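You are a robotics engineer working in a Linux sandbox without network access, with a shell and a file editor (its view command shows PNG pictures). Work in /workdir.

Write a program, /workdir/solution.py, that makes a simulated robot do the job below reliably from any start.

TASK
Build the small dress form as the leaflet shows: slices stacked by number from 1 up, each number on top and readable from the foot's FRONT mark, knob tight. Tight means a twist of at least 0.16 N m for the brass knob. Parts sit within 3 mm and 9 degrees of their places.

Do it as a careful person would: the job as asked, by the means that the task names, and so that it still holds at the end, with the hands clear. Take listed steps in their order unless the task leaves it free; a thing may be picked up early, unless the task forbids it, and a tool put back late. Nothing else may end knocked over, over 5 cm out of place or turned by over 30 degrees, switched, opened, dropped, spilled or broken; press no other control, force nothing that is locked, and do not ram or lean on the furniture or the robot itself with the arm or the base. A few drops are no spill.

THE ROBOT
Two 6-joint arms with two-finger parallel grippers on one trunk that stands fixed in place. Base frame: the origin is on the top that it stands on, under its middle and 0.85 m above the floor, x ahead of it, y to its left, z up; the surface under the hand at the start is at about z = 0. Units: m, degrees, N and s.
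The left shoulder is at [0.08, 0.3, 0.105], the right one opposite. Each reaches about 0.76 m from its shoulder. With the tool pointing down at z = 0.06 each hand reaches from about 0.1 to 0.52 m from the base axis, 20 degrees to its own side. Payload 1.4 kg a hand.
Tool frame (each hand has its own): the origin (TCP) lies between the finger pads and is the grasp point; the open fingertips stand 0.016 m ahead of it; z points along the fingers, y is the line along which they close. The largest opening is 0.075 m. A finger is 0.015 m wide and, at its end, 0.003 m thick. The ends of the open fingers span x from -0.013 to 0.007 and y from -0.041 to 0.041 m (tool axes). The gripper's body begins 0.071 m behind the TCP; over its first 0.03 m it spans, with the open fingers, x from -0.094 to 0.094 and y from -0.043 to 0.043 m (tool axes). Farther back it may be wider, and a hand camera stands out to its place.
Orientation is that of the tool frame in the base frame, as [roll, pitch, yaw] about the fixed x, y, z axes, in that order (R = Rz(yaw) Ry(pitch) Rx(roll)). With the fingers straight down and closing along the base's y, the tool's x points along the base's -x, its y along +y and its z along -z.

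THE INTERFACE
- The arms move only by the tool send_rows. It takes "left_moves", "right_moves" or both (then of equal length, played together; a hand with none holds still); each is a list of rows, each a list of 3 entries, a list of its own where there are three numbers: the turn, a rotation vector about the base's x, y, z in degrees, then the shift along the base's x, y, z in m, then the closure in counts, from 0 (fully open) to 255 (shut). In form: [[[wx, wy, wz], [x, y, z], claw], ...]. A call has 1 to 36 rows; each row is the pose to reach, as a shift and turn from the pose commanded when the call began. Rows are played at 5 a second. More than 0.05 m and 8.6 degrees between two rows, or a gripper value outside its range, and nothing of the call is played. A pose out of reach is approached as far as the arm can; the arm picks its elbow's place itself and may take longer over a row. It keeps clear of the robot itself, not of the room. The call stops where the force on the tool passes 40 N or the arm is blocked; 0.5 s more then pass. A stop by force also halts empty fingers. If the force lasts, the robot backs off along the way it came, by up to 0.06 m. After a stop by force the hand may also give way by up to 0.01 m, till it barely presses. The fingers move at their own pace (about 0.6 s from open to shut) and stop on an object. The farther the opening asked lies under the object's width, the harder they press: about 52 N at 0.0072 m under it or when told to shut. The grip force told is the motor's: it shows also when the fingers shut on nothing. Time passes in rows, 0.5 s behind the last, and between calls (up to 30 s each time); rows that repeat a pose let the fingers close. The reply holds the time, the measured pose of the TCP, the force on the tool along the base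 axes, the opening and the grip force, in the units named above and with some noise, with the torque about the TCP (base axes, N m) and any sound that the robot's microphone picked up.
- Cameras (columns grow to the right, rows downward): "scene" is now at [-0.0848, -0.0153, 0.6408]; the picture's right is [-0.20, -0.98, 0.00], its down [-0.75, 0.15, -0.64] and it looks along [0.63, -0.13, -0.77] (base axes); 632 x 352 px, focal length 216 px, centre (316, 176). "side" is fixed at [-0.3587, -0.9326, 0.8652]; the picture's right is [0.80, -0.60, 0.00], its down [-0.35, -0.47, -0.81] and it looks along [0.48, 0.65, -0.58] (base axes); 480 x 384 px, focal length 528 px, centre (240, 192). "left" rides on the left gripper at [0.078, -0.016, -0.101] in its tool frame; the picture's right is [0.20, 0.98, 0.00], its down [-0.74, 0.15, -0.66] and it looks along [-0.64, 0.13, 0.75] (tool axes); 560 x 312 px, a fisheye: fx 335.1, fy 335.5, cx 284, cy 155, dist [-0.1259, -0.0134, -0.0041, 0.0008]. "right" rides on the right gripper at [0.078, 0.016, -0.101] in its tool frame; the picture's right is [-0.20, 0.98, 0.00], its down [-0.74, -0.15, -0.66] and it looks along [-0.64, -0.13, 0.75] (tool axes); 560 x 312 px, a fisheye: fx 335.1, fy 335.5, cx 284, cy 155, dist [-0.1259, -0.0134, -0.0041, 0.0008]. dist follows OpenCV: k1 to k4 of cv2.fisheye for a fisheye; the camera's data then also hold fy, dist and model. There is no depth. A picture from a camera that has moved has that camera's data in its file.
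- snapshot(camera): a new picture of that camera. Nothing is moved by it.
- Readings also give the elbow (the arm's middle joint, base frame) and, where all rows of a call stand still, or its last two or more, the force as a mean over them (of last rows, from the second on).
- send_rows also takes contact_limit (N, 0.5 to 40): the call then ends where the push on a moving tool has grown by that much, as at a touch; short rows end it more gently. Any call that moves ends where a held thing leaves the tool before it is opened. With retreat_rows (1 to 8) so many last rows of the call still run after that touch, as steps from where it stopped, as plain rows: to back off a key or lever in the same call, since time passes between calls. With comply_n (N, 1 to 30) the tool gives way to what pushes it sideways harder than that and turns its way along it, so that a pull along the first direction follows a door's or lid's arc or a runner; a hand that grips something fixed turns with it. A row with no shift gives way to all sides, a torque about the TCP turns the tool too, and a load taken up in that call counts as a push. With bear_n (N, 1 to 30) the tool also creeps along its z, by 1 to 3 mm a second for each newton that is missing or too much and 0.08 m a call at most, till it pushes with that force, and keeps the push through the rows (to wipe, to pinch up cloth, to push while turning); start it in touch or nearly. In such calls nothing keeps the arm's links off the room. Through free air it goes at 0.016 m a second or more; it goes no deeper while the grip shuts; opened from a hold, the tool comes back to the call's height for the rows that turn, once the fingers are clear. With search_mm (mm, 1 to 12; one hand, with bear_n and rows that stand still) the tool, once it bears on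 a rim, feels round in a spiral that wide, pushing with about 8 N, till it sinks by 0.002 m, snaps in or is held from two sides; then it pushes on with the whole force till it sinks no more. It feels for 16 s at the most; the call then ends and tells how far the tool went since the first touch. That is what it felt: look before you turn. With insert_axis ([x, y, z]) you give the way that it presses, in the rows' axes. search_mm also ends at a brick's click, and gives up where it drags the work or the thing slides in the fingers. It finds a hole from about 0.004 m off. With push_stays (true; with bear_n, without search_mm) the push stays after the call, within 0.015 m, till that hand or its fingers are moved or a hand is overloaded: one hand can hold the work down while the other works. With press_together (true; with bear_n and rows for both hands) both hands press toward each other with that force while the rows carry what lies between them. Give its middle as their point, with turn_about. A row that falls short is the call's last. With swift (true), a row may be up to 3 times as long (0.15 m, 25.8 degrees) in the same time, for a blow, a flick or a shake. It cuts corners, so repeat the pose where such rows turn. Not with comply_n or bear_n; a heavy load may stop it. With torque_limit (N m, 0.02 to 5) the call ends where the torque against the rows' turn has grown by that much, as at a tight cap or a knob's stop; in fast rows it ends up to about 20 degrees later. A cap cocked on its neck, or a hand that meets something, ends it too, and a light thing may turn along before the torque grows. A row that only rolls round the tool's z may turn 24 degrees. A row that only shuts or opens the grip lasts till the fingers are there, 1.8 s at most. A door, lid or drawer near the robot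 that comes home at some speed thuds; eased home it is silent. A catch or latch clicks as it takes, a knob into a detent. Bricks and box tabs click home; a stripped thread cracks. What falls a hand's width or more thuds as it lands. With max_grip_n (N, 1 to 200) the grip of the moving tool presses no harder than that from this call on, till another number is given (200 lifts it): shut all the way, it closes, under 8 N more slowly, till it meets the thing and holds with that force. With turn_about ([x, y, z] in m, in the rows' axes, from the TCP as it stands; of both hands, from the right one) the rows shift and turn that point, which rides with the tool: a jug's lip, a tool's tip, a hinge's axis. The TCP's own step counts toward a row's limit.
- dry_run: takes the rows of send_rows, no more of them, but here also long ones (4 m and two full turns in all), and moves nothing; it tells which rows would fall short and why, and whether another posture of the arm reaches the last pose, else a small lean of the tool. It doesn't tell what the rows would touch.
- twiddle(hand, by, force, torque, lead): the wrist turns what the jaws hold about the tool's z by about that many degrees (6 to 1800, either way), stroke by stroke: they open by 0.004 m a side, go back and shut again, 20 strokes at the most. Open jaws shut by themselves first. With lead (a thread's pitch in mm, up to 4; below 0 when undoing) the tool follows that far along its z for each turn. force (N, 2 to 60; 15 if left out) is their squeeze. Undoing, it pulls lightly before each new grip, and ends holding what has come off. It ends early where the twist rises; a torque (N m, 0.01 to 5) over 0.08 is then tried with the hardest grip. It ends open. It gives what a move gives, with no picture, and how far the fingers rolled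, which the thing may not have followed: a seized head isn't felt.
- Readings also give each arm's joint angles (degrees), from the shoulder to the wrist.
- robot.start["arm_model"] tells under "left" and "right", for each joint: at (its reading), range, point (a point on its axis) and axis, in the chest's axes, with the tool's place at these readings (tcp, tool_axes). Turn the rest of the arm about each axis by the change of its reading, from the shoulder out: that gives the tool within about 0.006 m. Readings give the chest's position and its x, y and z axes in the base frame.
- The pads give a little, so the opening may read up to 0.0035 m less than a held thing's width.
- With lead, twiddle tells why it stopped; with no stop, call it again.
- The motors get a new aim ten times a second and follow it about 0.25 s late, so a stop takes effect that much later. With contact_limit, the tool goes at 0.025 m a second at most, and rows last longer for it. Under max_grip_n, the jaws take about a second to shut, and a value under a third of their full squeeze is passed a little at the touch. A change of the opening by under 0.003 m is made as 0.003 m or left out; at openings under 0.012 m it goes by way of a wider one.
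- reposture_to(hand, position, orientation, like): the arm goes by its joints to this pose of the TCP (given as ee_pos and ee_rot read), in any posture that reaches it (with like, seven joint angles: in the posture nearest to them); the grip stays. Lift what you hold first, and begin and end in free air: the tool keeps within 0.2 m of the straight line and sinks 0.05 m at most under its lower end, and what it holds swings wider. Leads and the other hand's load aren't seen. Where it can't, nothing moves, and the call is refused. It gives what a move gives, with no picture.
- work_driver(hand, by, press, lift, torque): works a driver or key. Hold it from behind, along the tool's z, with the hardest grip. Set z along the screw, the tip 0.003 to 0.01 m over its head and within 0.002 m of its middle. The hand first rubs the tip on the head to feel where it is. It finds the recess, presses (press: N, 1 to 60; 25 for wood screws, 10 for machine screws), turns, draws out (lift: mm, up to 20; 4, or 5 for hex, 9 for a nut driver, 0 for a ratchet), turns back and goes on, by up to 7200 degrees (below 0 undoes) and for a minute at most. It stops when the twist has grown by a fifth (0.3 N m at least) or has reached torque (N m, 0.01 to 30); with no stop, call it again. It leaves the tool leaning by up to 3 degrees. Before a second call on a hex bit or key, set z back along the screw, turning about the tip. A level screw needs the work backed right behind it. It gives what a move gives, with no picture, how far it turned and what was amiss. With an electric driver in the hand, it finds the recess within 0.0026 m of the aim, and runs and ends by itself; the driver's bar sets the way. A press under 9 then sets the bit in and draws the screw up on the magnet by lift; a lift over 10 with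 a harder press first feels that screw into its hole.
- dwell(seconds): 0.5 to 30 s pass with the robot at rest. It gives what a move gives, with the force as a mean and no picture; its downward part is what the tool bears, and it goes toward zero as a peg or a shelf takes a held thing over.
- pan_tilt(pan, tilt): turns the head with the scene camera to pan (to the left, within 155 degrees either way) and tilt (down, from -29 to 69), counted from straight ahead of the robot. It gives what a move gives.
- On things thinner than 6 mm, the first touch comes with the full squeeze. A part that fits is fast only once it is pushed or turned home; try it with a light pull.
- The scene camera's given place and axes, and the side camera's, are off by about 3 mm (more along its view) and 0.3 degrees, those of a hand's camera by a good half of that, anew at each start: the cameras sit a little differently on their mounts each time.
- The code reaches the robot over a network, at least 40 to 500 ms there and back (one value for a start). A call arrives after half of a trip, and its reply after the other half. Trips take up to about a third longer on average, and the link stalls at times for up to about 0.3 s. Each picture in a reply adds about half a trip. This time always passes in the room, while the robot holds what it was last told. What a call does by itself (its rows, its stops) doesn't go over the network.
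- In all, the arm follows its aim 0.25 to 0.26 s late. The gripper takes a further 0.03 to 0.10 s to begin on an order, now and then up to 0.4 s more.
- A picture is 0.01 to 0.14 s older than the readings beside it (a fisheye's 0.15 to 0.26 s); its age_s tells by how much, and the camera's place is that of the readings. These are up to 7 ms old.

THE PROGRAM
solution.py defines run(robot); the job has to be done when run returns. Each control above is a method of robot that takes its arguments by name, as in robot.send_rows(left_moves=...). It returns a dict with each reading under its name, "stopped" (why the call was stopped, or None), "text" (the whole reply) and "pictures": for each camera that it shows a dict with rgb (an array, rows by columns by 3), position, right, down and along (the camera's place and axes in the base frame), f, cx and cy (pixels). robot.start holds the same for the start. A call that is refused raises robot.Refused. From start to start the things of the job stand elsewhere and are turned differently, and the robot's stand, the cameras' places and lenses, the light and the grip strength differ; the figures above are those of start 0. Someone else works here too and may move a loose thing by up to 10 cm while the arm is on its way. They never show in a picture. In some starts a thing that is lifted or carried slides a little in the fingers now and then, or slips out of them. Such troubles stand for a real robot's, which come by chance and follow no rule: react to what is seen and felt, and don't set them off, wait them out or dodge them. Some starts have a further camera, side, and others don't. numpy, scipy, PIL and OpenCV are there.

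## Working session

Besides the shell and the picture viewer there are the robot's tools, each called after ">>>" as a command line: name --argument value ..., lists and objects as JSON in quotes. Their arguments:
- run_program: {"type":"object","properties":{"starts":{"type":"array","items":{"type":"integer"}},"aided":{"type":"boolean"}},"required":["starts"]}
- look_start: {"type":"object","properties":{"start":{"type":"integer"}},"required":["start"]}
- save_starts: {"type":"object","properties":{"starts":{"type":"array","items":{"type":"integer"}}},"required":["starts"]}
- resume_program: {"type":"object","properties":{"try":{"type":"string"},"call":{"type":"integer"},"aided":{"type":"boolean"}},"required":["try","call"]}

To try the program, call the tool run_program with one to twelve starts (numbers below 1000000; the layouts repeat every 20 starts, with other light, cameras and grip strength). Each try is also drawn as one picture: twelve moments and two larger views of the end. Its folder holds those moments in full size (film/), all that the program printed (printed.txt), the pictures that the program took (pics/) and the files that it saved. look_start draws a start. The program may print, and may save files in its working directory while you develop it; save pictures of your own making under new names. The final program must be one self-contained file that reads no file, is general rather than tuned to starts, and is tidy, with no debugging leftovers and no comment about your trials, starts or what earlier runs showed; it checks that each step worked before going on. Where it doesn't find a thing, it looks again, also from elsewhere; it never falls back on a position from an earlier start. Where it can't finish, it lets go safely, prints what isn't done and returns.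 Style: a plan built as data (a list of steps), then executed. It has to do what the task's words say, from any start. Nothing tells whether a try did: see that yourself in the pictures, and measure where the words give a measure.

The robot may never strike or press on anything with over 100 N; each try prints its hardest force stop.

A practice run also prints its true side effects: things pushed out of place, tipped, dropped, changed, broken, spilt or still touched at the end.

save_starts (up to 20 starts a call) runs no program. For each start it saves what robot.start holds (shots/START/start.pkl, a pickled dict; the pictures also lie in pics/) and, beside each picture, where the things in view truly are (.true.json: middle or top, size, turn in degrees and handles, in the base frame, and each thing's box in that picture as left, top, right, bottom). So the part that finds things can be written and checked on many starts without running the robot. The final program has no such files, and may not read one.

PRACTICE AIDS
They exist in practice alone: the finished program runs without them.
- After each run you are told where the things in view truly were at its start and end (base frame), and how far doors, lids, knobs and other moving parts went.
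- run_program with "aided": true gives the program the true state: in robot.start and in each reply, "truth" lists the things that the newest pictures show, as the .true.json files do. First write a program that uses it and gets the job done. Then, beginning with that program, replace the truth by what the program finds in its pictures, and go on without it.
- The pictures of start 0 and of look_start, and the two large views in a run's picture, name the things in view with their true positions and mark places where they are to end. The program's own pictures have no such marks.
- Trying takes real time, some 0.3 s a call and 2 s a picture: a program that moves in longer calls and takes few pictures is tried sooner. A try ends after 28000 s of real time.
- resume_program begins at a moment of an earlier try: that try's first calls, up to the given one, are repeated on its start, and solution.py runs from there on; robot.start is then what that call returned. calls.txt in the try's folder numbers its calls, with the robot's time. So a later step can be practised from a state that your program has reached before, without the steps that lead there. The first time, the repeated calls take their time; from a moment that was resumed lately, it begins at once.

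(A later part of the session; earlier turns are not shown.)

```bash
cd /workdir; cat src/60_handling.py src/70_building.py
```

```text
# ---------------------------------------------------------------- looking for things and moving them

SIDES = {"left": ([0.13, -0.08], [0.47, 0.49]), "right": ([0.13, -0.49], [0.47, 0.06])}
PATCHES = np.array([[x, y] for x in (0.2, 0.38) for y in (-0.38, -0.13, 0.13, 0.38)])
RISE = 0.05             # how far above its place a thing is carried to and from
IN_HAND = [0.005, 0.0005, 0.005, 0.02, 0.12, 0.02]


def grasp_of(thing, heading, lean, depth):
    """Tool poses in a thing's own axes, with the fingertips so deep under its top."""
    angle = np.radians(lean)
    tips = 0.016 * np.cos(angle) + 0.007 * np.abs(np.sin(angle))
    behind = 0.008 * np.sin(angle)
    return [0, thing.bulge, 0] + (tips - depth)[..., None] * UP - behind[..., None] * ahead(heading), tool(heading, lean)


def rising(R):
    """The way up that keeps between the fingers' planes."""
    return unit(UP - R[..., 1] * R[..., 2:, 1])


class Bench(Space):
    """Knows where the things are, and moves the loose ones about."""

    def __init__(self, bot):
        super().__init__(bot)
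        self.fixed = {"foot", "block"}

    def arm_for(self, p):
        return self.bot.left if p[1] > 0 else self.bot.right

    def look_over(self, arm, low, high, count):
        self.park(self.other(arm))
        arm.grip(OPEN)
        views = []
        for q in self.vantages(arm, level_grid(low, high, 0.03, 0.02).reshape(-1, 3), count):
            self.travel(arm, q)
            views.append(arm.look())
        return views

    def remember(self, found):
        for name, thing in found.items():
            known = self.things.get(name)
            if name not in self.fixed and (known is None or thing.support > 0.7):
                self.things[name] = thing
        note("found", {name: round(float(thing.support), 2) for name, thing in found.items()})

    def survey(self, side):
        """Calibrate an arm on its side of the bench, with the foot's underside as the common zero, and see what is there."""
        arm, (low, high) = getattr(self.bot, side), SIDES[side]
        views = self.look_over(arm, low, high, 16)
        calibrate(arm, views)
        foot = recognise(views, low, high).get("foot")
        if foot is None:
            raise Trouble("the foot was not found")
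        shift = self.things.get("foot", foot).p * [1, 1, 0] - foot.bottom()
        arm.correct(arm.errors + np.r_[np.zeros(12), shift * 1e3, 0, 0])
        for view in views:
            view.p = view.p + shift
        self.things.setdefault("foot", foot.moved(shift, np.eye(3)))
        self.remember(recognise(views, low, high))
        spine = None if "spine" in self.things else find_spine(views, low, high)
        if spine is not None:
            self.things["spine"], self.unknown = spine, []
            self.things["block"] = Thing("block", [0.05] * 3).at(spine.p * [1, 1, 0] + 0.05 * UP, np.eye(3))
        note("survey", side, arm.errors, "shift", shift * 1e3, "foot", foot.p * 1e3, yaw_of(foot.R), spine and (spine.p * 1e3, spine.support))

    def search(self, name):
        """Look for a thing around its last place, then patch by patch."""
        last = self.things.pop(name, self.things["block"]).p[:2]
        for middle in [last, *sorted(PATCHES, key=lambda patch: np.linalg.norm(patch - last))]:
            low, high = np.maximum(middle - 0.13, [0.1, -0.49]), np.minimum(middle + 0.13, [0.49, 0.49])
            self.remember(recognise(self.look_over(self.arm_for(middle), low, high, 6), low, high))
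            if name in self.things:
                return
        raise Trouble("the %s was not found" % name)

    def relook(self, arm, name, heading):
        """Look at a loose thing from just above it; if it has gone, find it again and give False."""
        thing = self.things[name]
        self.park(self.other(arm))
        arm.grip(OPEN)
        lean, swing = combinations([0, 20, -15], [0, 20, -20, 45, -45, 90, -90, 180])
        R = tool(heading + swing, lean)
        qs, gaps = self.room_at(arm, thing.p - R @ [-0.03, 0, 0.075], R)
        self.travel(arm, qs[np.argmax(np.minimum(gaps, 0.012))])
        spread = [0.01, 0.01, 0.002, 0, 0, 0.2] if thing.tilt() < 4 else [0.004, 0.004, 0.002, 0.05, 0.05, 0.1]
        views = [arm.look()]
        seen = max((fit(thing, views, spread, reaches) for reaches in ((12, 8, 5, 3, 2, 2), (5, 3, 2, 2))),
                   key=lambda guess: guess.support)
        note("relook", name, "%.2f" % seen.support, seen.p * 1e3, "%.1f" % yaw_of(seen.R), "by", (seen.p - thing.p) * 1e3, thing=seen)
        if seen.support < 0.6:
            self.search(name)
            return False
        self.things[name] = readable(seen, views)
        return self.things[name].R[:, 0] @ thing.R[:, 0] > 0

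    def take(self, arm, name, grasp):
        """Pick a thing up with the tool at a pose given in the thing's axes."""
        thing = self.things[name]
        p, R = thing.p + thing.R @ grasp[0], thing.R @ grasp[1]
        arm.grip(thing.gape())
        self.reach(arm, p + RISE * rising(R), R)
        arm.way_out = p + RISE * rising(R), R
        arm.move(p, R, step=0.008, settle=True)
        note("at", name, (arm.pose()[0] - p) * 1e3)
        if np.linalg.norm(arm.pose()[0] - p) > 0.004:
            raise Trouble("the fingers did not get around the %s" % name)
        self.grip(arm, name)
        self.back_off(arm)

    def grip(self, arm, name):
        """Shut the fingers on a thing, which they centre and square up."""
        thing = self.things[name]
        if abs(arm.grip(0, rows=4) + 0.001 - thing.size[1]) > 0.004:
            raise Trouble("the fingers missed the %s" % name)
        p, R = arm.pose()
        held = thing.moved(-R.T @ p, R.T)
        note("grip", name, arm.width(), held.p * 1e3)
        square = turn(np.cross(held.R[:, 2], unit(held.R[:, 2] * [1, 0, 1])))
        arm.held = held.moved(held.middle() * [1, 0, 1] - square @ held.middle(), square)
        arm.origin, arm.load = self.things.pop(name), thing.weight

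    def back_off(self, arm):
        way_out, arm.way_out = arm.way_out, None
        arm.move(*way_out, step=0.012)

    def gauge(self, arm):
        """See how a thing sits in the fingers, where it may have slid."""
        view, (p, R) = arm.look(), arm.pose()
        view.p, view.R = R.T @ (view.p - p), R.T @ view.R
        seen = fit(arm.held, [view], IN_HAND, (8, 5, 3, 2, 2))
        note("gauge", seen.name, "%.2f" % seen.support, (seen.p - arm.held.p) * 1e3, np.degrees(rotvec(seen.R @ arm.held.R.T)), held=seen)
        return seen

    def release(self, arm):
        """Open the fingers and give what they held, placed on the bench."""
        thing = arm.held.moved(*arm.pose())
        arm.held, arm.load = None, 0.0
        arm.follow([arm.joints()])
        arm.grip(thing.gape())
        return thing

    def put(self, arm, goal):
        """Set what a hand holds down so that it lies like goal."""
        self.reach(arm, *arm.holding(goal.p + RISE * UP, goal.R))
        seen = self.gauge(arm)
        if seen.support > 0.7 and seen.R[2, 2] < -0.7:
            arm.held = seen
        arm.way_out = arm.holding(goal.p + RISE * UP, goal.R)
        arm.move(*arm.holding(goal.p + 0.003 * UP, goal.R), step=0.01, settle=True)
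        arm.bear(arm.line(*arm.holding(goal.p - 0.001 * UP, goal.R), 0.0006), rock=0.7)
        thing = self.release(arm)
        note("put", goal.name, (thing.p - goal.p) * 1e3)
        self.things[goal.name] = goal.at(np.r_[thing.p[:2], goal.p[2]], goal.R)
        self.back_off(arm)

    def transfer(self, arm, thing, p, yaw):
        """The roomiest grasp by which an arm can set a thing upright at p, turned as near to yaw as may be.

        Gives its merit, the grasp and the thing as it would then lie. A tall thing that leans may also be
        taken with level fingers, which right it as they shut.
        """
        leaning = thing.tilt() > 8
        headings, leans, righting = combinations(np.arange(0, 360, 15 if thing.round() else 180), [0, 15, 30, 42, -15],
                                                 [0, 1] if leaning and thing.size[2] > 0.015 else [0])
        at, axes = grasp_of(thing, headings, leans, min(thing.size[2] - 0.002, 0.016))
        roll = turn(-(righting * (ahead(headings + 90) @ thing.R[2]))[:, None] * ahead(headings))
        middle = -thing.size[2] / 2 * UP
        picks, turns = middle + np.einsum("nij,nj->ni", roll, at - middle), roll @ axes
        how = dict(width=thing.gape(), but=[thing.name])

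        def gaps(p, R, floor):
            heights = [(0, -1), (RISE / 2, -1), (RISE, -1), (0, floor - 0.008)]
            return np.min([self.room_at(arm, p + rise * rising(R), R, floor=z, **how)[1] for rise, z in heights], 0)

        picking = gaps(thing.p + picks @ thing.R.T, thing.R @ turns, 0.002 if leaning else thing.bottom()[2])
        merits = np.minimum(picking, 0.008) - 4e-5 * np.abs(leans) - 0.001 * righting
        best = np.argsort(-merits)[:24]
        options = []
        for miss in np.arange(0, 360, 15.0):
            R, off = yawed(yaw + miss), abs(wrap(miss, thing.period()))
            putting = gaps(p + at[best] @ R.T, R @ axes[best], p[2] - thing.size[2])
            total = merits[best] + np.minimum(putting - 0.005, 0) - 0.006 * (off > 0) - 4e-5 * off
            i = best[np.argmax(total)]
            options.append((total.max(), (picks[i], turns[i]), thing.at(p, R)))
        return max(options, key=lambda option: option[0])

    def carry(self, name, p, yaw):
        """Move a thing to p with whichever arm suits, turning it toward yaw; False if it had to be found again."""
        arm = self.arm_for(self.things[name].p)
        for arm in (arm, self.other(arm)):
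            self.park(self.other(arm))
            merit, grasp, goal = self.transfer(arm, self.things[name], p, yaw)
            if merit > -0.025:
                break
        else:
            raise Trouble("no way to take hold of the %s" % name)
        heading = yaw_of(self.things[name].R @ grasp[1]) + 180
        note("carry", name, arm.name, "merit %.1f" % (merit * 1e3), "heading %.0f" % wrap(heading), "lean %.0f" % -np.degrees(np.arcsin((self.things[name].R @ grasp[1])[2, 0])), "roll %.0f" % np.degrees(np.arcsin((self.things[name].R @ grasp[1])[2, 1])), "to yaw %.0f" % yaw_of(goal.R))
        if self.relook(arm, name, heading):
            self.take(arm, name, grasp)
            self.put(arm, goal)


# ---------------------------------------------------------------- building the dress form

SOCKET = 0.028          # depth of the foot's socket
LEAN = 57.0             # of a hand that threads: its body then passes beside the spine
STAGES = np.array([[x, y, 0] for x in (0.15, 0.165, 0.41) for y in (0.03, 0.06, 0.0, 0.09, -0.04)])


class Builder(Bench):
    """The steps of the job. The right hand does all the work on the spine.

    A part taken from above cannot pass down the tall spine. So each is first laid on the knob, which
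    serves as a stand until its own turn comes, and is then taken again with a leaning hand.
    """

    def __init__(self, bot):
        super().__init__(bot)
        self.hand, self.stacked = bot.right, []

    def heading(self):
        """The way along the foot in which the hand points when it works on the spine."""
        return 60 + wrap(yaw_of(self.things["foot"].R) - 60, 180)

    def sight(self, height, headings):
        """Look at the spine from the side at a height, and fit it."""
        arm, spine = self.hand, self.things["spine"]
        self.park(self.other(arm))
        arm.grip(OPEN)
        views = []
        for heading in headings:
            back, lean = combinations([0.06, 0.08, 0.1], [55, 45])
            qs, gaps = self.room_at(arm, np.r_[spine.p[:2], height] - back[:, None] * ahead(heading), tool(heading + 0 * lean, lean))
            if gaps.max() > 0.01:
                self.travel(arm, qs[np.argmax(gaps > 0.01)])
                views.append(arm.look())
        planted = "spine" in self.fixed
        x, y, yaw = combinations([0, -0.004, 0.004], [0, -0.004, 0.004], [0] if planted else [0, 0.5, -0.5])
        spread = [0.004, 0.004, 0.001, 0.01, 0.01, 0.03] if planted else [0.004, 0.004, 0, 0.01, 0.01, 0.2]
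        seen = max((fit(spine.changed(step), views, spread) for step in np.c_[x, y, np.zeros((len(x), 3)), yaw]),
                   key=lambda guess: guess.support)
        note("sight", len(views), "%.2f" % seen.support, seen.p * 1e3, "%.1f" % yaw_of(seen.R), "tilt %.1f" % seen.tilt(), "by", (seen.p - spine.p) * 1e3, thing=seen)
        if len(views) < 2 or seen.support < 0.4:
            raise Trouble("the spine was not seen where it should be")
        self.things["spine"] = seen
        return seen

    def plant(self):
        """Stand the spine in the foot's socket."""
        arm = self.hand
        if not self.relook(arm, "foot", self.heading() - 45):
            raise Trouble("the foot has moved")
        azimuth = arm.true.azimuth(self.things["spine"].p)
        spine = self.sight(0.13, azimuth + np.array([-25, 20, 0]))
        heading = azimuth + wrap(yaw_of(spine.R) - azimuth, 90)
        spine.R = spine.R @ yawed(heading - yaw_of(spine.R))
        p, R = spine.bottom() + spine.R @ [-0.008, 0, 0.102], tool(heading, 62.0)
        arm.way_out = p - 0.07 * ahead(heading), R
        self.reach(arm, *arm.way_out)
        arm.move(p, R, step=0.012, settle=True)
        self.grip(arm, "spine")
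        arm.way_out = None
        arm.move(p + 0.03 * UP, R, step=0.005)
        arm.move(p + 0.075 * UP, R, step=0.01)
        self.insert()

    def insert(self):
        """Tilt the spine so that a corner dips into the socket, slide that to the socket's corner and right it."""
        arm, socket, axes = self.hand, self.things["foot"].p, yawed(self.heading())
        end = arm.held.bottom()

        def pose(bottom, tilt=0.0):
            R = axes @ turn(np.radians(tilt) * np.array([-1, 1, 0]))
            return arm.holding(socket + axes @ bottom / 1e3 + arm.held.size[2] * R[:, 2], R)

        def depth():
            return socket[2] - arm.held.moved(*arm.pose()).bottom()[2]

        self.reach(arm, *pose([0, 0, 45]))
        arm.look()
        for offset in np.array([[0, 0, 0], [-2, -2, 0], [2, -2, 0], [-2, 2, 0], [2, 2, 0], [-4, -4, 0]]):
            arm.move(*pose(offset + [-2.5, -2.5, 7], 8), step=0.01, settle=True)
            arm.bear(arm.line(*pose(offset + [-2.5, -2.5, -2], 8), 0.001), rock=0.8)
            arm.bear(arm.line(*pose(offset + [3, 3, -4], 8), 0.0005), axes @ [0.5, 0.5, -0.5], end)
            arm.bear(arm.line(*pose(offset + [1, 1, -9]), 0.002), axes @ [0.5, 0.5, -0.5], end)
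            note("insert", offset, "depth %.1f" % (depth() * 1e3))
            if depth() > 0.005:
                arm.bear(arm.line(*pose(offset + [0, 0, -SOCKET * 1e3]), 0.001), -0.5 * UP, end)
                note("   depth %.1f" % (depth() * 1e3))
                if depth() > 0.018:
                    break
            arm.bear(arm.line(*pose(offset + [0, 0, 15]), 0.002))
        else:
            raise Trouble("the spine did not go into the socket")
        self.release(arm)
        self.things["spine"] = SPINE.at(socket + (SPINE.size[2] - SOCKET) * UP, axes)
        self.fixed.add("spine")
        p, R = arm.pose()
        arm.move(p - 0.07 * axes[:, 0] + 0.02 * UP, R, step=0.012)

    def find_all(self):
        for part in STACK + [KNOB]:
            if part.name not in self.things:
                self.search(part.name)

    def stage(self, name):
        """The freest place and heading for taking a part off the knob, the present place if that will do."""
        place, swing = combinations(np.arange(len(STAGES)), [15, -10, 40])
        p = STAGES[place.astype(int)]
        heading = self.hand.true.azimuth(p) + swing
        self.park(self.bot.left)
        hand = self.room_at(self.hand, p + 0.036 * UP, tool(heading, LEAN + 0 * swing), width=OPEN, but=["knob", name], floor=-1)[1]
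        free = np.minimum(hand, self.gaps(p + 0.01 * UP, but=["knob", name]) - 0.05)
        best = np.argmax(np.minimum(free, 0.012) + 0.008 * (np.linalg.norm((p - self.things["knob"].p)[:, :2], axis=1) < 0.012))
        return p[best], heading[best]

    def lay_out(self, name):
        """Get a part onto the knob (the knob: onto the bench) and give the heading from which the hand takes it."""
        for _ in range(9):
            if not {name, "knob"} <= set(self.things):
                self.find_all()
            place, heading = self.stage(name)
            part, knob = self.things[name], self.things["knob"]
            yaw = heading + yaw_of(self.things["foot"].R) - self.heading()
            on_knob = part is knob or np.linalg.norm(part.bottom() - knob.p) < 0.009
            if np.linalg.norm(knob.bottom() - place) > 0.012:
                self.carry("knob", place + knob.size[2] * UP, 0.0)
            elif not on_knob:
                arm = self.arm_for(part.p)
                if self.relook(arm, "knob", arm.true.azimuth(knob.p)):
                    self.carry(name, self.things["knob"].p + part.size[2] * UP, yaw)
            elif part is not knob and abs(wrap(yaw_of(part.R) - yaw, part.period())) > 12:
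                self.carry(name, knob.p + part.size[2] * UP, yaw)
            elif self.relook(self.hand, name, heading):
                part = self.things[name]
                part.R = part.R @ yawed(wrap(yaw_of(part.R) - yaw, part.period()) - yaw_of(part.R) + yaw)
                return
        raise Trouble("the %s could not be laid out" % name)

    def fetch(self, name):
        """Take a part with a leaning hand."""
        spine = self.things["spine"]
        self.lay_out(name)
        part = self.things[name]
        lean, depth = (52.0, 0.017) if name == "knob" else (LEAN, min(part.size[2] + 0.001, 0.015))
        self.take(self.hand, name, grasp_of(part, self.heading() - yaw_of(self.things["foot"].R), np.array(lean), depth))

    def stack(self, name):
        """Thread a part onto the spine and slide it down onto the one before."""
        arm, foot = self.hand, self.things["foot"]
        spine = self.sight(self.things["spine"].p[2], self.heading() - np.array([90, 45, 0]))
        self.fetch(name)
        height, under = arm.held.size[2], arm.held.bottom()
        axis = unit(spine.p - foot.p + SOCKET * UP)
        R = turn(np.cross(UP, axis)) @ foot.R
        seat = foot.p[2] + sum(part.size[2] for part in self.stacked) - spine.p[2]

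        def pose(level, aside=(0, 0, 0)):
            return arm.holding(spine.p + (level + height) * axis + aside, R)

        def level():
            return arm.held.moved(*arm.pose()).bottom()[2] - spine.p[2]

        def sinks(goal, step):
            """Slide down to a level with a light push; False where the part stops following."""
            while level() > goal + 0.0015:
                before = level()
                aims = arm.line(*pose(max(before - step, goal)), step / 10)
                arm.bear(aims + aims[-1:] * 3, -1.0 * UP, under)
                note("   sink %.1f -> %.1f" % (before * 1e3, level() * 1e3), (arm.held.moved(*arm.pose()).bottom() - spine.p - level() * axis)[:2] * 1e3, arm.bot.reading["right_force"])
                if level() > before - min(step, before - goal) / 3:
                    return False
            return True

        over = pose(STUD + arm.held.size[1] / 2 + 0.006 - height / 2)
        self.reach(arm, *over)
        self.gauge(arm)
        arm.way_out = over
        for aside in np.array([[0, 0, 0], [3, 0, 0], [-3, 0, 0], [0, 3, 0], [0, -3, 0]]) / 1e3:
            spine.p = spine.p + aside
            arm.move(*pose(STUD + 0.005), step=0.01, settle=True)
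            arm.look()
            arm.bear(arm.line(*pose(0.007), 0.002))
            note("   stud %.1f" % (level() * 1e3))
            if level() < 0.0115 and sinks(-0.007, 0.005):
                break
            arm.look()
            arm.bear(arm.line(*pose(STUD + 0.005), 0.003))
            spine.p = spine.p - aside
        else:
            raise Trouble("the %s did not go onto the spine" % name)
        if not sinks(seat + 0.008, 0.04):
            raise Trouble("the %s stuck on the spine" % name)
        sinks(seat - 0.002, 0.01)
        note("   seat %.1f" % ((level() - seat) * 1e3))
        part = self.release(arm).at(spine.p + (seat + height) * axis, R)
        self.things[name] = part
        self.stacked.append(part)
        self.fixed.add(name)
        spine.bare = min(-seat - height, 0.2)
        spine.parts = [part.at((part.p[2] - spine.p[2]) * UP, yawed(yaw_of(foot.R) - yaw_of(spine.R))) for part in self.stacked]
        p, R = arm.pose()
        arm.way_out = p - 0.075 * ahead(self.heading()) + 0.01 * UP, R
        self.back_off(arm)
        seen = fit(part, [arm.look()], [0.002, 0.002, 0.003, 0.01, 0.01, 0.03])
        note("check", name, "%.2f" % seen.support, (seen.p - part.p) * 1e3, thing=seen)


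PLAN = [("survey", "right"), ("survey", "left"), ("plant",), ("find_all",), *[("stack", part.name) for part in STACK]]
```

```bash
cd /workdir; cat src/30_calibration.py src/40_fitting.py src/45_finding.py
```

```text
# ---------------------------------------------------------------- calibration

POSE_SPREAD = np.r_[[0.0004] * 3, np.radians([0.08] * 3)]     # how well a camera follows the kinematics
ANCHOR_SPREAD = 0.0007                                        # how well the first reading tells the tool's place


def feature_tracks(views):
    """Features seen in three or more views, as arrays of view number, track number and ray."""
    sift, rays, marks = cv2.SIFT_create(1000, contrastThreshold=0.012), [], []
    for view in views:
        free = cv2.erode(view.free * (cv2.blur(view.rgb.max(2), (15, 15)) > 12), np.ones((5, 5)))
        keys, described = sift.detectAndCompute(cv2.cvtColor(view.rgb, cv2.COLOR_RGB2GRAY), free)
        rays.append(view.rays(np.array([key.pt for key in keys]) - 0.25))
        marks.append(np.sqrt(described / described.sum(1, keepdims=True)))
    first = np.cumsum([0] + [len(r) for r in rays])
    links = []
    for i, j in zip(*np.triu_indices(len(views), 1)):
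        alike = marks[i] @ marks[j].T
        best = alike.argmax(1)
        gaps = np.sqrt(np.maximum(1 - np.partition(alike, -2, axis=1)[:, -2:], 0))
        a = np.flatnonzero((gaps[:, 1] < 0.75 * gaps[:, 0]) & (alike.argmax(0)[best] == np.arange(len(best))))
        across = unit(np.cross(views[j].p - views[i].p, rays[i][a] @ views[i].R.T))
        a = a[np.abs((across * (rays[j][best[a]] @ views[j].R.T)).sum(1)) < 0.15]
        if len(a) < 15:
            continue
        flat = [ray[:, :2] / ray[:, 2:] for ray in (rays[i][a], rays[j][best[a]])]
        agree = cv2.findEssentialMat(*flat, np.eye(3), cv2.USAC_ACCURATE, 0.999, 0.003)[1]
        if agree is not None and agree.sum() >= max(14, 0.4 * len(a)):
            links.append(np.c_[first[i] + a, first[j] + best[a]][agree[:, 0] > 0])
    links = np.vstack(links)
    graph = sparse.coo_matrix((np.ones(len(links)), links.T), shape=(first[-1], first[-1]))
    track = connected_components(graph, directed=False)[1]
    seen_in = np.repeat(np.arange(len(views)), np.diff(first))
    size = np.bincount(track)
    distinct = np.bincount(np.unique(np.c_[track, seen_in], axis=0)[:, 0])
    keep = ((size >= 3) & (size == distinct))[track]
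    return seen_in[keep], np.unique(track[keep], return_inverse=True)[1], np.vstack(rays)[keep]


def summed(index, values):
    total = np.zeros((index.max() + 1,) + values.shape[1:])
    np.add.at(total, index, values)
    return total


def kinematic_terms(arm, views, errors):
    """How far views, first reading and errors are from what is expected, in spreads, view by view."""
    gaps = []
    for view in views:
        p, R = arm.camera(view.joints, errors)
        gaps.append(np.r_[view.p - p, rotvec(view.R @ R.T)] / POSE_SPREAD)
    anchor = arm.model.corrected(errors).forward(arm.anchor[0])[0] - arm.anchor[1] + [0.0005, 0, 0.0005]
    return np.r_[np.ravel(gaps), anchor / ANCHOR_SPREAD, (errors - ERROR_MEAN) / ERROR_SPREAD]


def calibrate(arm, views):
    """Fit the arm's errors and the views' poses to the features in them, by bundle adjustment."""
    seen, track, ray = feature_tracks(views)
    n, errors = len(views), arm.errors
    p, R = np.array([view.p for view in views]), np.array([view.R for view in views])
    way = np.einsum("nij,nj->ni", R[seen], ray)
    off_ray = 1.001 * np.eye(3) - way[:, :, None] * way[:, None, :]
    points = np.linalg.solve(summed(track, off_ray), summed(track, off_ray @ (p[seen] + 0.6 * way)[..., None]))[..., 0]
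    first = unit(np.cross(ray, [0, 1.0, 0]))
    across = np.stack([first, np.cross(ray, first)], 1) * views[0].f[0]
    for step in range(32):
        distance = np.linalg.norm(points[track] - p[seen], axis=1)
        way = (points[track] - p[seen]) / distance[:, None]
        basis = across @ R[seen].transpose(0, 2, 1)
        miss = np.einsum("nij,nj->ni", basis, way)
        ahead = np.einsum("nij,nj,ni->n", R[seen], ray, way) > 0
        blur = max(0.5, 20 * 0.8 ** step)
        weight = ahead / (0.64 * (blur ** 2 + (miss ** 2).sum(1)))
        by_point = basis @ (np.eye(3) - way[:, :, None] * way[:, None, :]) / distance[:, None, None]
        by_camera = np.concatenate([-by_point, basis @ skew(way)], 2)
        point_t, camera_t = (d.transpose(0, 2, 1) * weight[:, None, None] for d in (by_point, by_camera))
        point_h, point_g = summed(track, point_t @ by_point), summed(track, point_t @ miss[..., None])
        point_h += np.eye(3) * (3 / ((points - p.mean(0)) ** 2).sum(1))[:, None, None]
        inverse = np.linalg.inv(point_h)
        mixed = np.zeros((len(points), n, 6, 3))
        mixed[track, seen] = camera_t @ by_point
        mixed = mixed.reshape(len(points), 6 * n, 3)
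        reduced = mixed @ inverse

        gaps = kinematic_terms(arm, views, errors)
        if step % 8 == 0:
            by_error = [kinematic_terms(arm, views, errors + 0.01 * e) - gaps for e in np.eye(len(errors))]
            slope = np.c_[np.eye(len(gaps), 6 * n) / np.tile(POSE_SPREAD, n), 100 * np.transpose(by_error)]
        trust = np.ones(len(gaps))
        trust[:6 * n] = np.repeat(1 / np.sqrt(1 + (gaps[:6 * n].reshape(n, 6) ** 2).mean(1) / 2), 6)
        h, g = slope.T @ (trust[:, None] * slope), slope.T @ (trust * gaps)
        h[:6 * n, :6 * n] -= np.tensordot(reduced, mixed, ([0, 2], [0, 2]))
        g[:6 * n] -= (reduced @ point_g).sum(0)[:, 0]
        for i in range(n):
            own, mine = slice(6 * i, 6 * i + 6), seen == i
            h[own, own] += (camera_t[mine] @ by_camera[mine]).sum(0)
            g[own] += (camera_t[mine] @ miss[mine, :, None]).sum(0)[:, 0]
        change = -np.linalg.solve(h, g)
        points = points - (inverse @ (point_g + (change[:6 * n] @ mixed)[..., None]))[..., 0]
        errors, change = errors + change[6 * n:], change[:6 * n].reshape(n, 6)
        p, R = p + change[:, :3], Rotation.from_rotvec(change[:, 3:]).as_matrix() @ R
        for view, place, axes in zip(views, p, R):
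            view.p, view.R = place, axes
    arm.correct(errors)
    return np.linalg.inv(h)[6 * n:, 6 * n:], np.sum(np.linalg.norm(miss, axis=1) < 1)




# ---------------------------------------------------------------- shapes, and fitting them to edges

HOLE = 0.0125
STUD = 0.0145
QUARTERS = yawed(np.arange(4) * 90.0)

# How far a fit may shift (m) and turn (radians) a thing about the base's axes.
UPRIGHT = [0.01, 0.01, 0.004, 0, 0, 0.2]
ANY_WAY = [0.01, 0.01, 0.01, 0.15, 0.15, 0.2]


def rim(length, width, centre, eye):
    """Points on a level ellipse, its directions there, and how far the wall under them faces the eye."""
    angle = np.linspace(0, 2 * np.pi, 40, endpoint=False)
    points = np.c_[length * np.cos(angle), width * np.sin(angle), 0 * angle] / 2 + centre
    along = unit(np.c_[-length * np.sin(angle), width * np.cos(angle), 0 * angle])
    return points, along, (np.cross(along, UP) * unit(eye - points)).sum(1)


def flanks(points, facing, depths):
    """The two upright edges under a rim at which its wall turns away from the eye."""
    turning = np.flatnonzero((facing > 0) != np.roll(facing > 0, 1))
    lines = (points[turning, None] - np.array(depths)[:, None] * UP).reshape(-1, 3)
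    return lines, np.tile(UP, (len(lines), 1)), np.full(len(lines), facing.max() > 0.5)


class Thing:
    """An oval or round disc with a square hole. p is the middle of the hole's top, x the long axis.

    The disc's own middle lies bulge along y from the hole and its top boss under the hole's; mark is
    where its lettering is.
    """

    def __init__(self, name, size, bulge=0.0, boss=0.0, mark=None, weight=0.2):
        self.name, self.size, self.bulge, self.boss, self.mark = name, np.array(size), bulge, boss, mark
        self.weight = weight
        self.p, self.R = np.zeros(3), np.eye(3)

    def at(self, p, R):
        other = copy.copy(self)
        other.p, other.R = p, R
        return other

    def moved(self, p, R):
        """A copy turned by R and then shifted by p."""
        return self.at(p + R @ self.p, R @ self.R)

    def changed(self, step):
        return self.at(self.p + step[:3], turn(step[3:]) @ self.R)

    def middle(self):
        return self.p + self.R @ [0, self.bulge, -self.boss - self.size[2] / 2]

    def bottom(self):
        return self.p - self.R[:, 2] * (self.boss + self.size[2])

    def round(self):
        return self.size[0] == self.size[1]

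    def period(self):
        """The least turn about its axis after which the thing is the same again."""
        return 90.0 if self.round() else 360.0 if self.mark else 180.0

    def tilt(self):
        return np.degrees(np.arccos(min(self.R[2, 2], 1)))

    def gape(self):
        """How wide the fingers open around the thing."""
        return min(self.size[1] + 0.018 + self.size[2] * np.sin(np.radians(self.tilt())) / 2, OPEN)

    def balls(self):
        """Balls (x, y, z, radius) in a row that cover the thing."""
        length, width, height = self.size
        row = np.linspace(-1, 1, 3)[:, None] * self.R[:, 0] * (length - width) / 2
        return np.c_[self.middle() + row, np.full(3, width / 2)]

    def posts(self):
        """Upright cylinders (x, y, radius, top) that cover the thing."""
        balls = self.balls()
        return np.c_[balls[:, [0, 1, 3]], np.full(len(balls), self.p[2] - self.boss)]

    def edges(self, eye):
        """Groups of points on edges, the edges' directions and which of them show, in the thing's axes."""
        points, along, facing = rim(*self.size[:2], [0, self.bulge, -self.boss], eye)
        return Hole.edges(self, eye) + [(points, along, (facing > 0.15) | (unit(eye)[2] > 0.06)),
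                                        (points - self.size[2] * UP, along, facing > 0.15),
                                        flanks(points, facing, np.arange(0.0025, self.size[2] - 0.002, 0.002))]

    def outline(self, eye):
        points, ways, shown = map(np.concatenate, zip(*self.edges((eye - self.p) @ self.R)))
        return self.p + points @ self.R.T, ways @ self.R.T, shown


class Hole(Thing):
    """The mouth of a square hole alone."""

    def edges(self, eye):
        side = np.c_[np.full(4, 0.5), np.linspace(-0.3, 0.3, 4), np.zeros(4)] * HOLE
        return [(side @ quarter.T, np.tile(quarter[:, 1], (4, 1)), np.full(4, unit(eye)[2] > 0.2))
                for quarter in QUARTERS]


class Knob(Thing):
    """A fluted drum with a narrower flat top, on a narrower hub."""

    dims = np.array([0.024, 0.029, 0.003, 0.016])

    def edges(self, eye):
        top, along, _ = rim(self.dims[0], self.dims[0], 0, eye)
        drum, _, facing = rim(self.dims[1], self.dims[1], 0, eye)
        return [(top, along, np.full(len(top), eye[2] > 0)), (drum - self.dims[2] * UP, along, np.abs(facing + 0.05) < 0.2),
                (drum - self.dims[3] * UP, along, facing > 0.15)]


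class Spine(Thing):
    """The square rod. p is the middle of its shoulder, on which the stud stands; bare is how much of it
    shows, and parts are what it carries, placed in its own axes."""

    bare, parts = 0.2, ()

    def balls(self):
        return np.c_[self.p + np.linspace(STUD, -self.size[2], 14)[:, None] * self.R[:, 2], np.full(14, 0.012)]

    def posts(self):
        return np.array([[self.p[0], self.p[1], 0.01, self.p[2] + STUD]])

    def edges(self, eye):
        down = np.arange(0.004, self.bare, 0.004)[:, None] * -UP
        rod = [(corner + down, np.tile(UP, (len(down), 1)), np.full(len(down), (corner * (eye - corner) > 0).sum() == 1))
               for corner in QUARTERS @ (self.size * [0.5, 0.5, 0])]
        tip, along, facing = rim(0.005, 0.005, STUD * UP, eye)
        stud = [flanks(tip, facing, [0.003, 0.006, 0.009, 0.012]), (tip, along, facing < -0.93)]
        return rod + stud + [part.outline(eye) for part in self.parts[-2:]]


def edge_near(view, pixels, normals, reach):
    """Offset along each normal of the clearest edge within reach pixels, and its contrast."""
    offsets = np.arange(-reach - 1.5, reach + 1.6, 0.5)
    lines = pixels[:, None] + offsets[:, None] * normals[:, None]
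    aside = normals[:, None, ::-1] * [1, -1]
    profile = sum(view.sample(lines + shift * aside) for shift in (-1, 0, 1)) / 3
    contrast = np.linalg.norm(profile[:, 4:] - profile[:, :-4], axis=2)
    offsets = offsets[2:-2]
    peak = (contrast[:, 1:-1] >= contrast[:, :-2]) & (contrast[:, 1:-1] >= contrast[:, 2:])
    best = (peak * np.sqrt(contrast[:, 1:-1]) * np.exp(-0.5 * (offsets[1:-1] / reach) ** 2)).argmax(1) + 1
    before, at, after = (contrast[np.arange(len(best)), best + i] for i in (-1, 0, 1))
    fine = 0.25 * (after - before) / np.maximum(2 * at - before - after, 1e-6)
    return offsets[best] + np.clip(fine, -0.25, 0.25), at * peak.any(1)


def compare(thing, views, reach):
    """For each point of a thing's outline in the views: the pixels to the nearest edge, that edge's
    contrast, and by how many pixels the point follows each shift and turn of the thing."""
    rows = [np.zeros((0, 8))]
    for view in views:
        points, ways, shown = thing.outline(view.p)
        shown &= view.sees(points)
        if shown.sum() >= 8:
            points, ways = points[shown], ways[shown]
            pixels = view.project(points)
            rates = (view.project(points[:, None] + 1e-5 * np.eye(3)) - pixels[:, None]) / 1e-5
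            normals = unit(np.einsum("ni,nij->nj", ways, rates))[:, ::-1] * [1, -1]
            by_shift = np.einsum("nij,nj->ni", rates, normals)
            rows.append(np.c_[(*edge_near(view, pixels, normals, reach), by_shift, np.cross(points - thing.p, by_shift))])
    rows = np.vstack(rows)
    return rows[:, 0], rows[:, 1], rows[:, 2:]


def fit(thing, views, spread, reaches=(6, 4, 3, 2, 2)):
    """A copy of a thing moved onto its edges in the views, with the share of its outline that they support."""
    spread, total = np.maximum(spread, 1e-7), np.zeros(6)
    for reach in reaches:
        miss, contrast, slope = compare(thing.changed(total), views, reach)
        step = np.zeros(6)
        for scale in reach * np.array([1, 0.5, 0.3, 0.2]):
            weight = np.minimum(contrast / 25, 1) / (1 + ((miss - slope @ step) / scale) ** 2) / 0.5 ** 2
            step = np.linalg.solve(slope.T @ (weight[:, None] * slope) + np.diag(spread ** -2),
                                   slope.T @ (weight * miss) - total / spread ** 2)
        total += step
    fitted = thing.changed(total)
    fitted.support = np.sum((np.abs(miss - slope @ step) < 0.9) & (contrast > 8)) / max(len(miss), 14)
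    return fitted


# ---------------------------------------------------------------- finding the parts

# Length, width and bulge of the slices in mm, from number 1 up.
SLICES = [(90, 58, 1), (87, 56, 2), (82, 54, 2), (75, 50, 1), (69, 46, 0), (62, 42, 0), (65, 49, -1),
          (72, 53, -2), (78, 58, -4), (80, 54, -2), (86, 48, 0), (94, 42, 1), (68, 34, 1)]
FOOT = Thing("foot", [0.156, 0.116, 0.018], boss=0.018, mark=[0, -0.038])
SPINE = Spine("spine", [0.012, 0.012, 0.253], weight=1.4)
KNOB = Knob("knob", [0.029, 0.029, 0.024], weight=0.9)
STACK = [Thing("column", [0.032, 0.032, 0.030]), Thing("hem", [0.096, 0.059, 0.009]),
         *[Thing("slice %d" % (i + 1), [length / 1e3, width / 1e3, 0.012], bulge / 1e3, mark=[0.017, 0])
           for i, (length, width, bulge) in enumerate(SLICES)],
         Thing("neck", [0.026, 0.026, 0.020]), Thing("cap", [0.033, 0.033, 0.009])]
MAT = 0.008
PITCH = 0.002


def level_grid(low, high, pitch, z):
    xs, ys = (np.arange(a, b, pitch) for a, b in zip(low, high))
    return np.stack(np.broadcast_arrays(xs[:, None], ys, z), -1)


def mosaic(views, points):
    """Logarithms of the colours on a grid of points, from the views that see them best; and where any does."""
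    total, weights = 0, 1e-9
    for view in views:
        weight = view.quality(points)[..., None] ** 2
        total = total + weight * np.log(view.sample(view.project(points)) + 8)
        weights = weights + weight
    return (total / weights).astype(np.float32), cv2.erode(weights[..., 0], np.ones((13, 13))) > 1e-4


def ring_mean(image, inner, outer):
    radius = np.hypot(*np.mgrid[-8:9, -8:9]) * PITCH
    ring = (radius >= inner) & (radius <= outer)
    return cv2.filter2D(image, -1, ring / ring.sum())


def peaks(scores, grids, least, most):
    """The points of level grids at which the scores peak, the highest first."""
    scores, grids = np.array(scores), np.array(grids)
    best = scores.max(0)
    i, j = np.nonzero((best == cv2.dilate(best, np.ones((9, 9)))) & (best > least))
    return grids[scores.argmax(0)[i, j], i, j][np.argsort(-best[i, j])[:most]]


def spots(views, low, high):
    """Places that look like a hole, dark in an even ring, and places that look like brass."""
    grids, holes, brass = [level_grid(low, high, PITCH, z) for z in (0.010, 0.019, 0.028, 0.037)], [], []
    for grid in grids:
        colour, seen = mosaic(views, grid)
        grey = colour.mean(2)
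        around = ring_mean(grey, 0.0095, 0.012)
        uneven = np.sqrt(np.maximum(ring_mean(grey ** 2, 0.0095, 0.012) - around ** 2, 0))
        holes.append(seen * (around - uneven - ring_mean(grey, 0, 0.005)))
        brass.append(seen * ring_mean(colour @ np.float32([-0.5, 1.5, -1]), 0, 0.014))
    return peaks(holes, grids, 0.3, 45), peaks(brass[1:3], grids[1:3], 0.4, 3)


def best_views(views, point, count=8):
    quality = np.array([view.quality(point[None])[0] for view in views])
    return [views[i] for i in np.argsort(-quality)[:count] if quality[i] > 0]


def lettering(thing, views):
    """How much the brightness varies where the thing's lettering should be."""
    patch = level_grid(np.subtract(thing.mark, 0.007), np.add(thing.mark, 0.007), 0.001, -thing.boss)
    return mosaic(views, thing.p + patch @ thing.R.T)[0].mean(2).std()


def readable(thing, views):
    """A thing, turned end for end if its lettering is on the other side."""
    ways = [thing, thing.at(thing.p, thing.R @ QUARTERS[2])]
    return max(ways, key=lambda way: lettering(way, views)) if thing.mark else thing


def support_of(thing, views):
    miss, contrast, _ = compare(thing, views, 3)
    return np.sum(np.exp(-0.25 * miss ** 2) * (contrast > 8)) / max(len(miss), 14)


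def parts_around(hole, views):
    """The parts whose outlines best go with a hole, fitted."""
    axes = (yawed(yaw_of(hole.R)) if hole.tilt() < 9 else hole.R) @ QUARTERS
    guesses = [part.at(hole.p, R) for part in [FOOT] + STACK for R in axes[:4 if part.bulge else 2]]
    guesses = [guess for guess in guesses if -0.008 < guess.bottom()[2] < 0.03 and (guess.round() or guess.tilt() < 20)]
    guesses.sort(key=lambda guess: -support_of(guess, views[:4]))
    spread = UPRIGHT if hole.tilt() < 4 else ANY_WAY
    return [fit(readable(guess, views), views, spread, (4, 3, 2, 2)) for guess in guesses[:4]]


def recognise(views, low, high):
    """The parts with a hole, and the knob, that the views show between two corners, by name."""
    holes, brass = spots(views, low, high)
    fits = []
    for spot in holes:
        near = best_views(views, spot)
        hole = max((fit(Hole("hole", [HOLE] * 3).at(spot, yawed(yaw)), near, ANY_WAY) for yaw in (0.0, 30.0, 60.0)),
                   key=lambda hole: hole.support)
        if hole.support > 0.4:
            fits += parts_around(hole, near)
    for spot in brass:
        fits += [fit(KNOB.at(spot * [1, 1, 0] + z * UP, np.eye(3)), best_views(views, spot), UPRIGHT, (8, 6, 4, 3, 2, 2))
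                 for z in (0.024, 0.032)]
    found = {}
    for part in sorted(fits, key=lambda part: -part.support):
        taken = any(np.linalg.norm(part.p - other.p) < 0.015 for other in found.values())
        if part.support > 0.5 and part.name not in found and not taken:
            found[part.name] = part
    return found


def find_spine(views, low, high):
    """The spine standing between two corners: even between two upright edges, from wherever it is seen."""
    grid, total, weights = level_grid(low, high, 0.003, 0.0), 0, 12
    axis = grid[..., None, :] + np.linspace(0.06, 0.16, 6)[:, None] * UP
    for view in views:
        across = unit(np.cross(axis - view.p, UP))
        colours = [view.sample(view.project(axis + aside * across).reshape(len(grid), -1, 2)).reshape(axis.shape)
                   for aside in (-0.011, -0.0035, 0.0035, 0.011)]
        left, within, right = np.sqrt(np.linalg.norm(np.diff(colours, axis=0), axis=-1))
        seen = view.sees(axis)
        total, weights = total + (seen * (np.minimum(left, right) - within)).sum(2), weights + seen.sum(2)
    guesses = [SPINE.at(spot + (MAT + SPINE.size[2]) * UP, yawed(yaw))
               for spot in peaks([total / weights], [grid], 0, 4) for yaw in (0.0, 30.0, 60.0)]
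    fits = [fit(guess, views, [0.005, 0.005, 0, 0.005, 0.005, 0.2]) for guess in guesses]
    return max((spine for spine in fits if spine.support > 0.65), key=lambda spine: spine.support, default=None)
```

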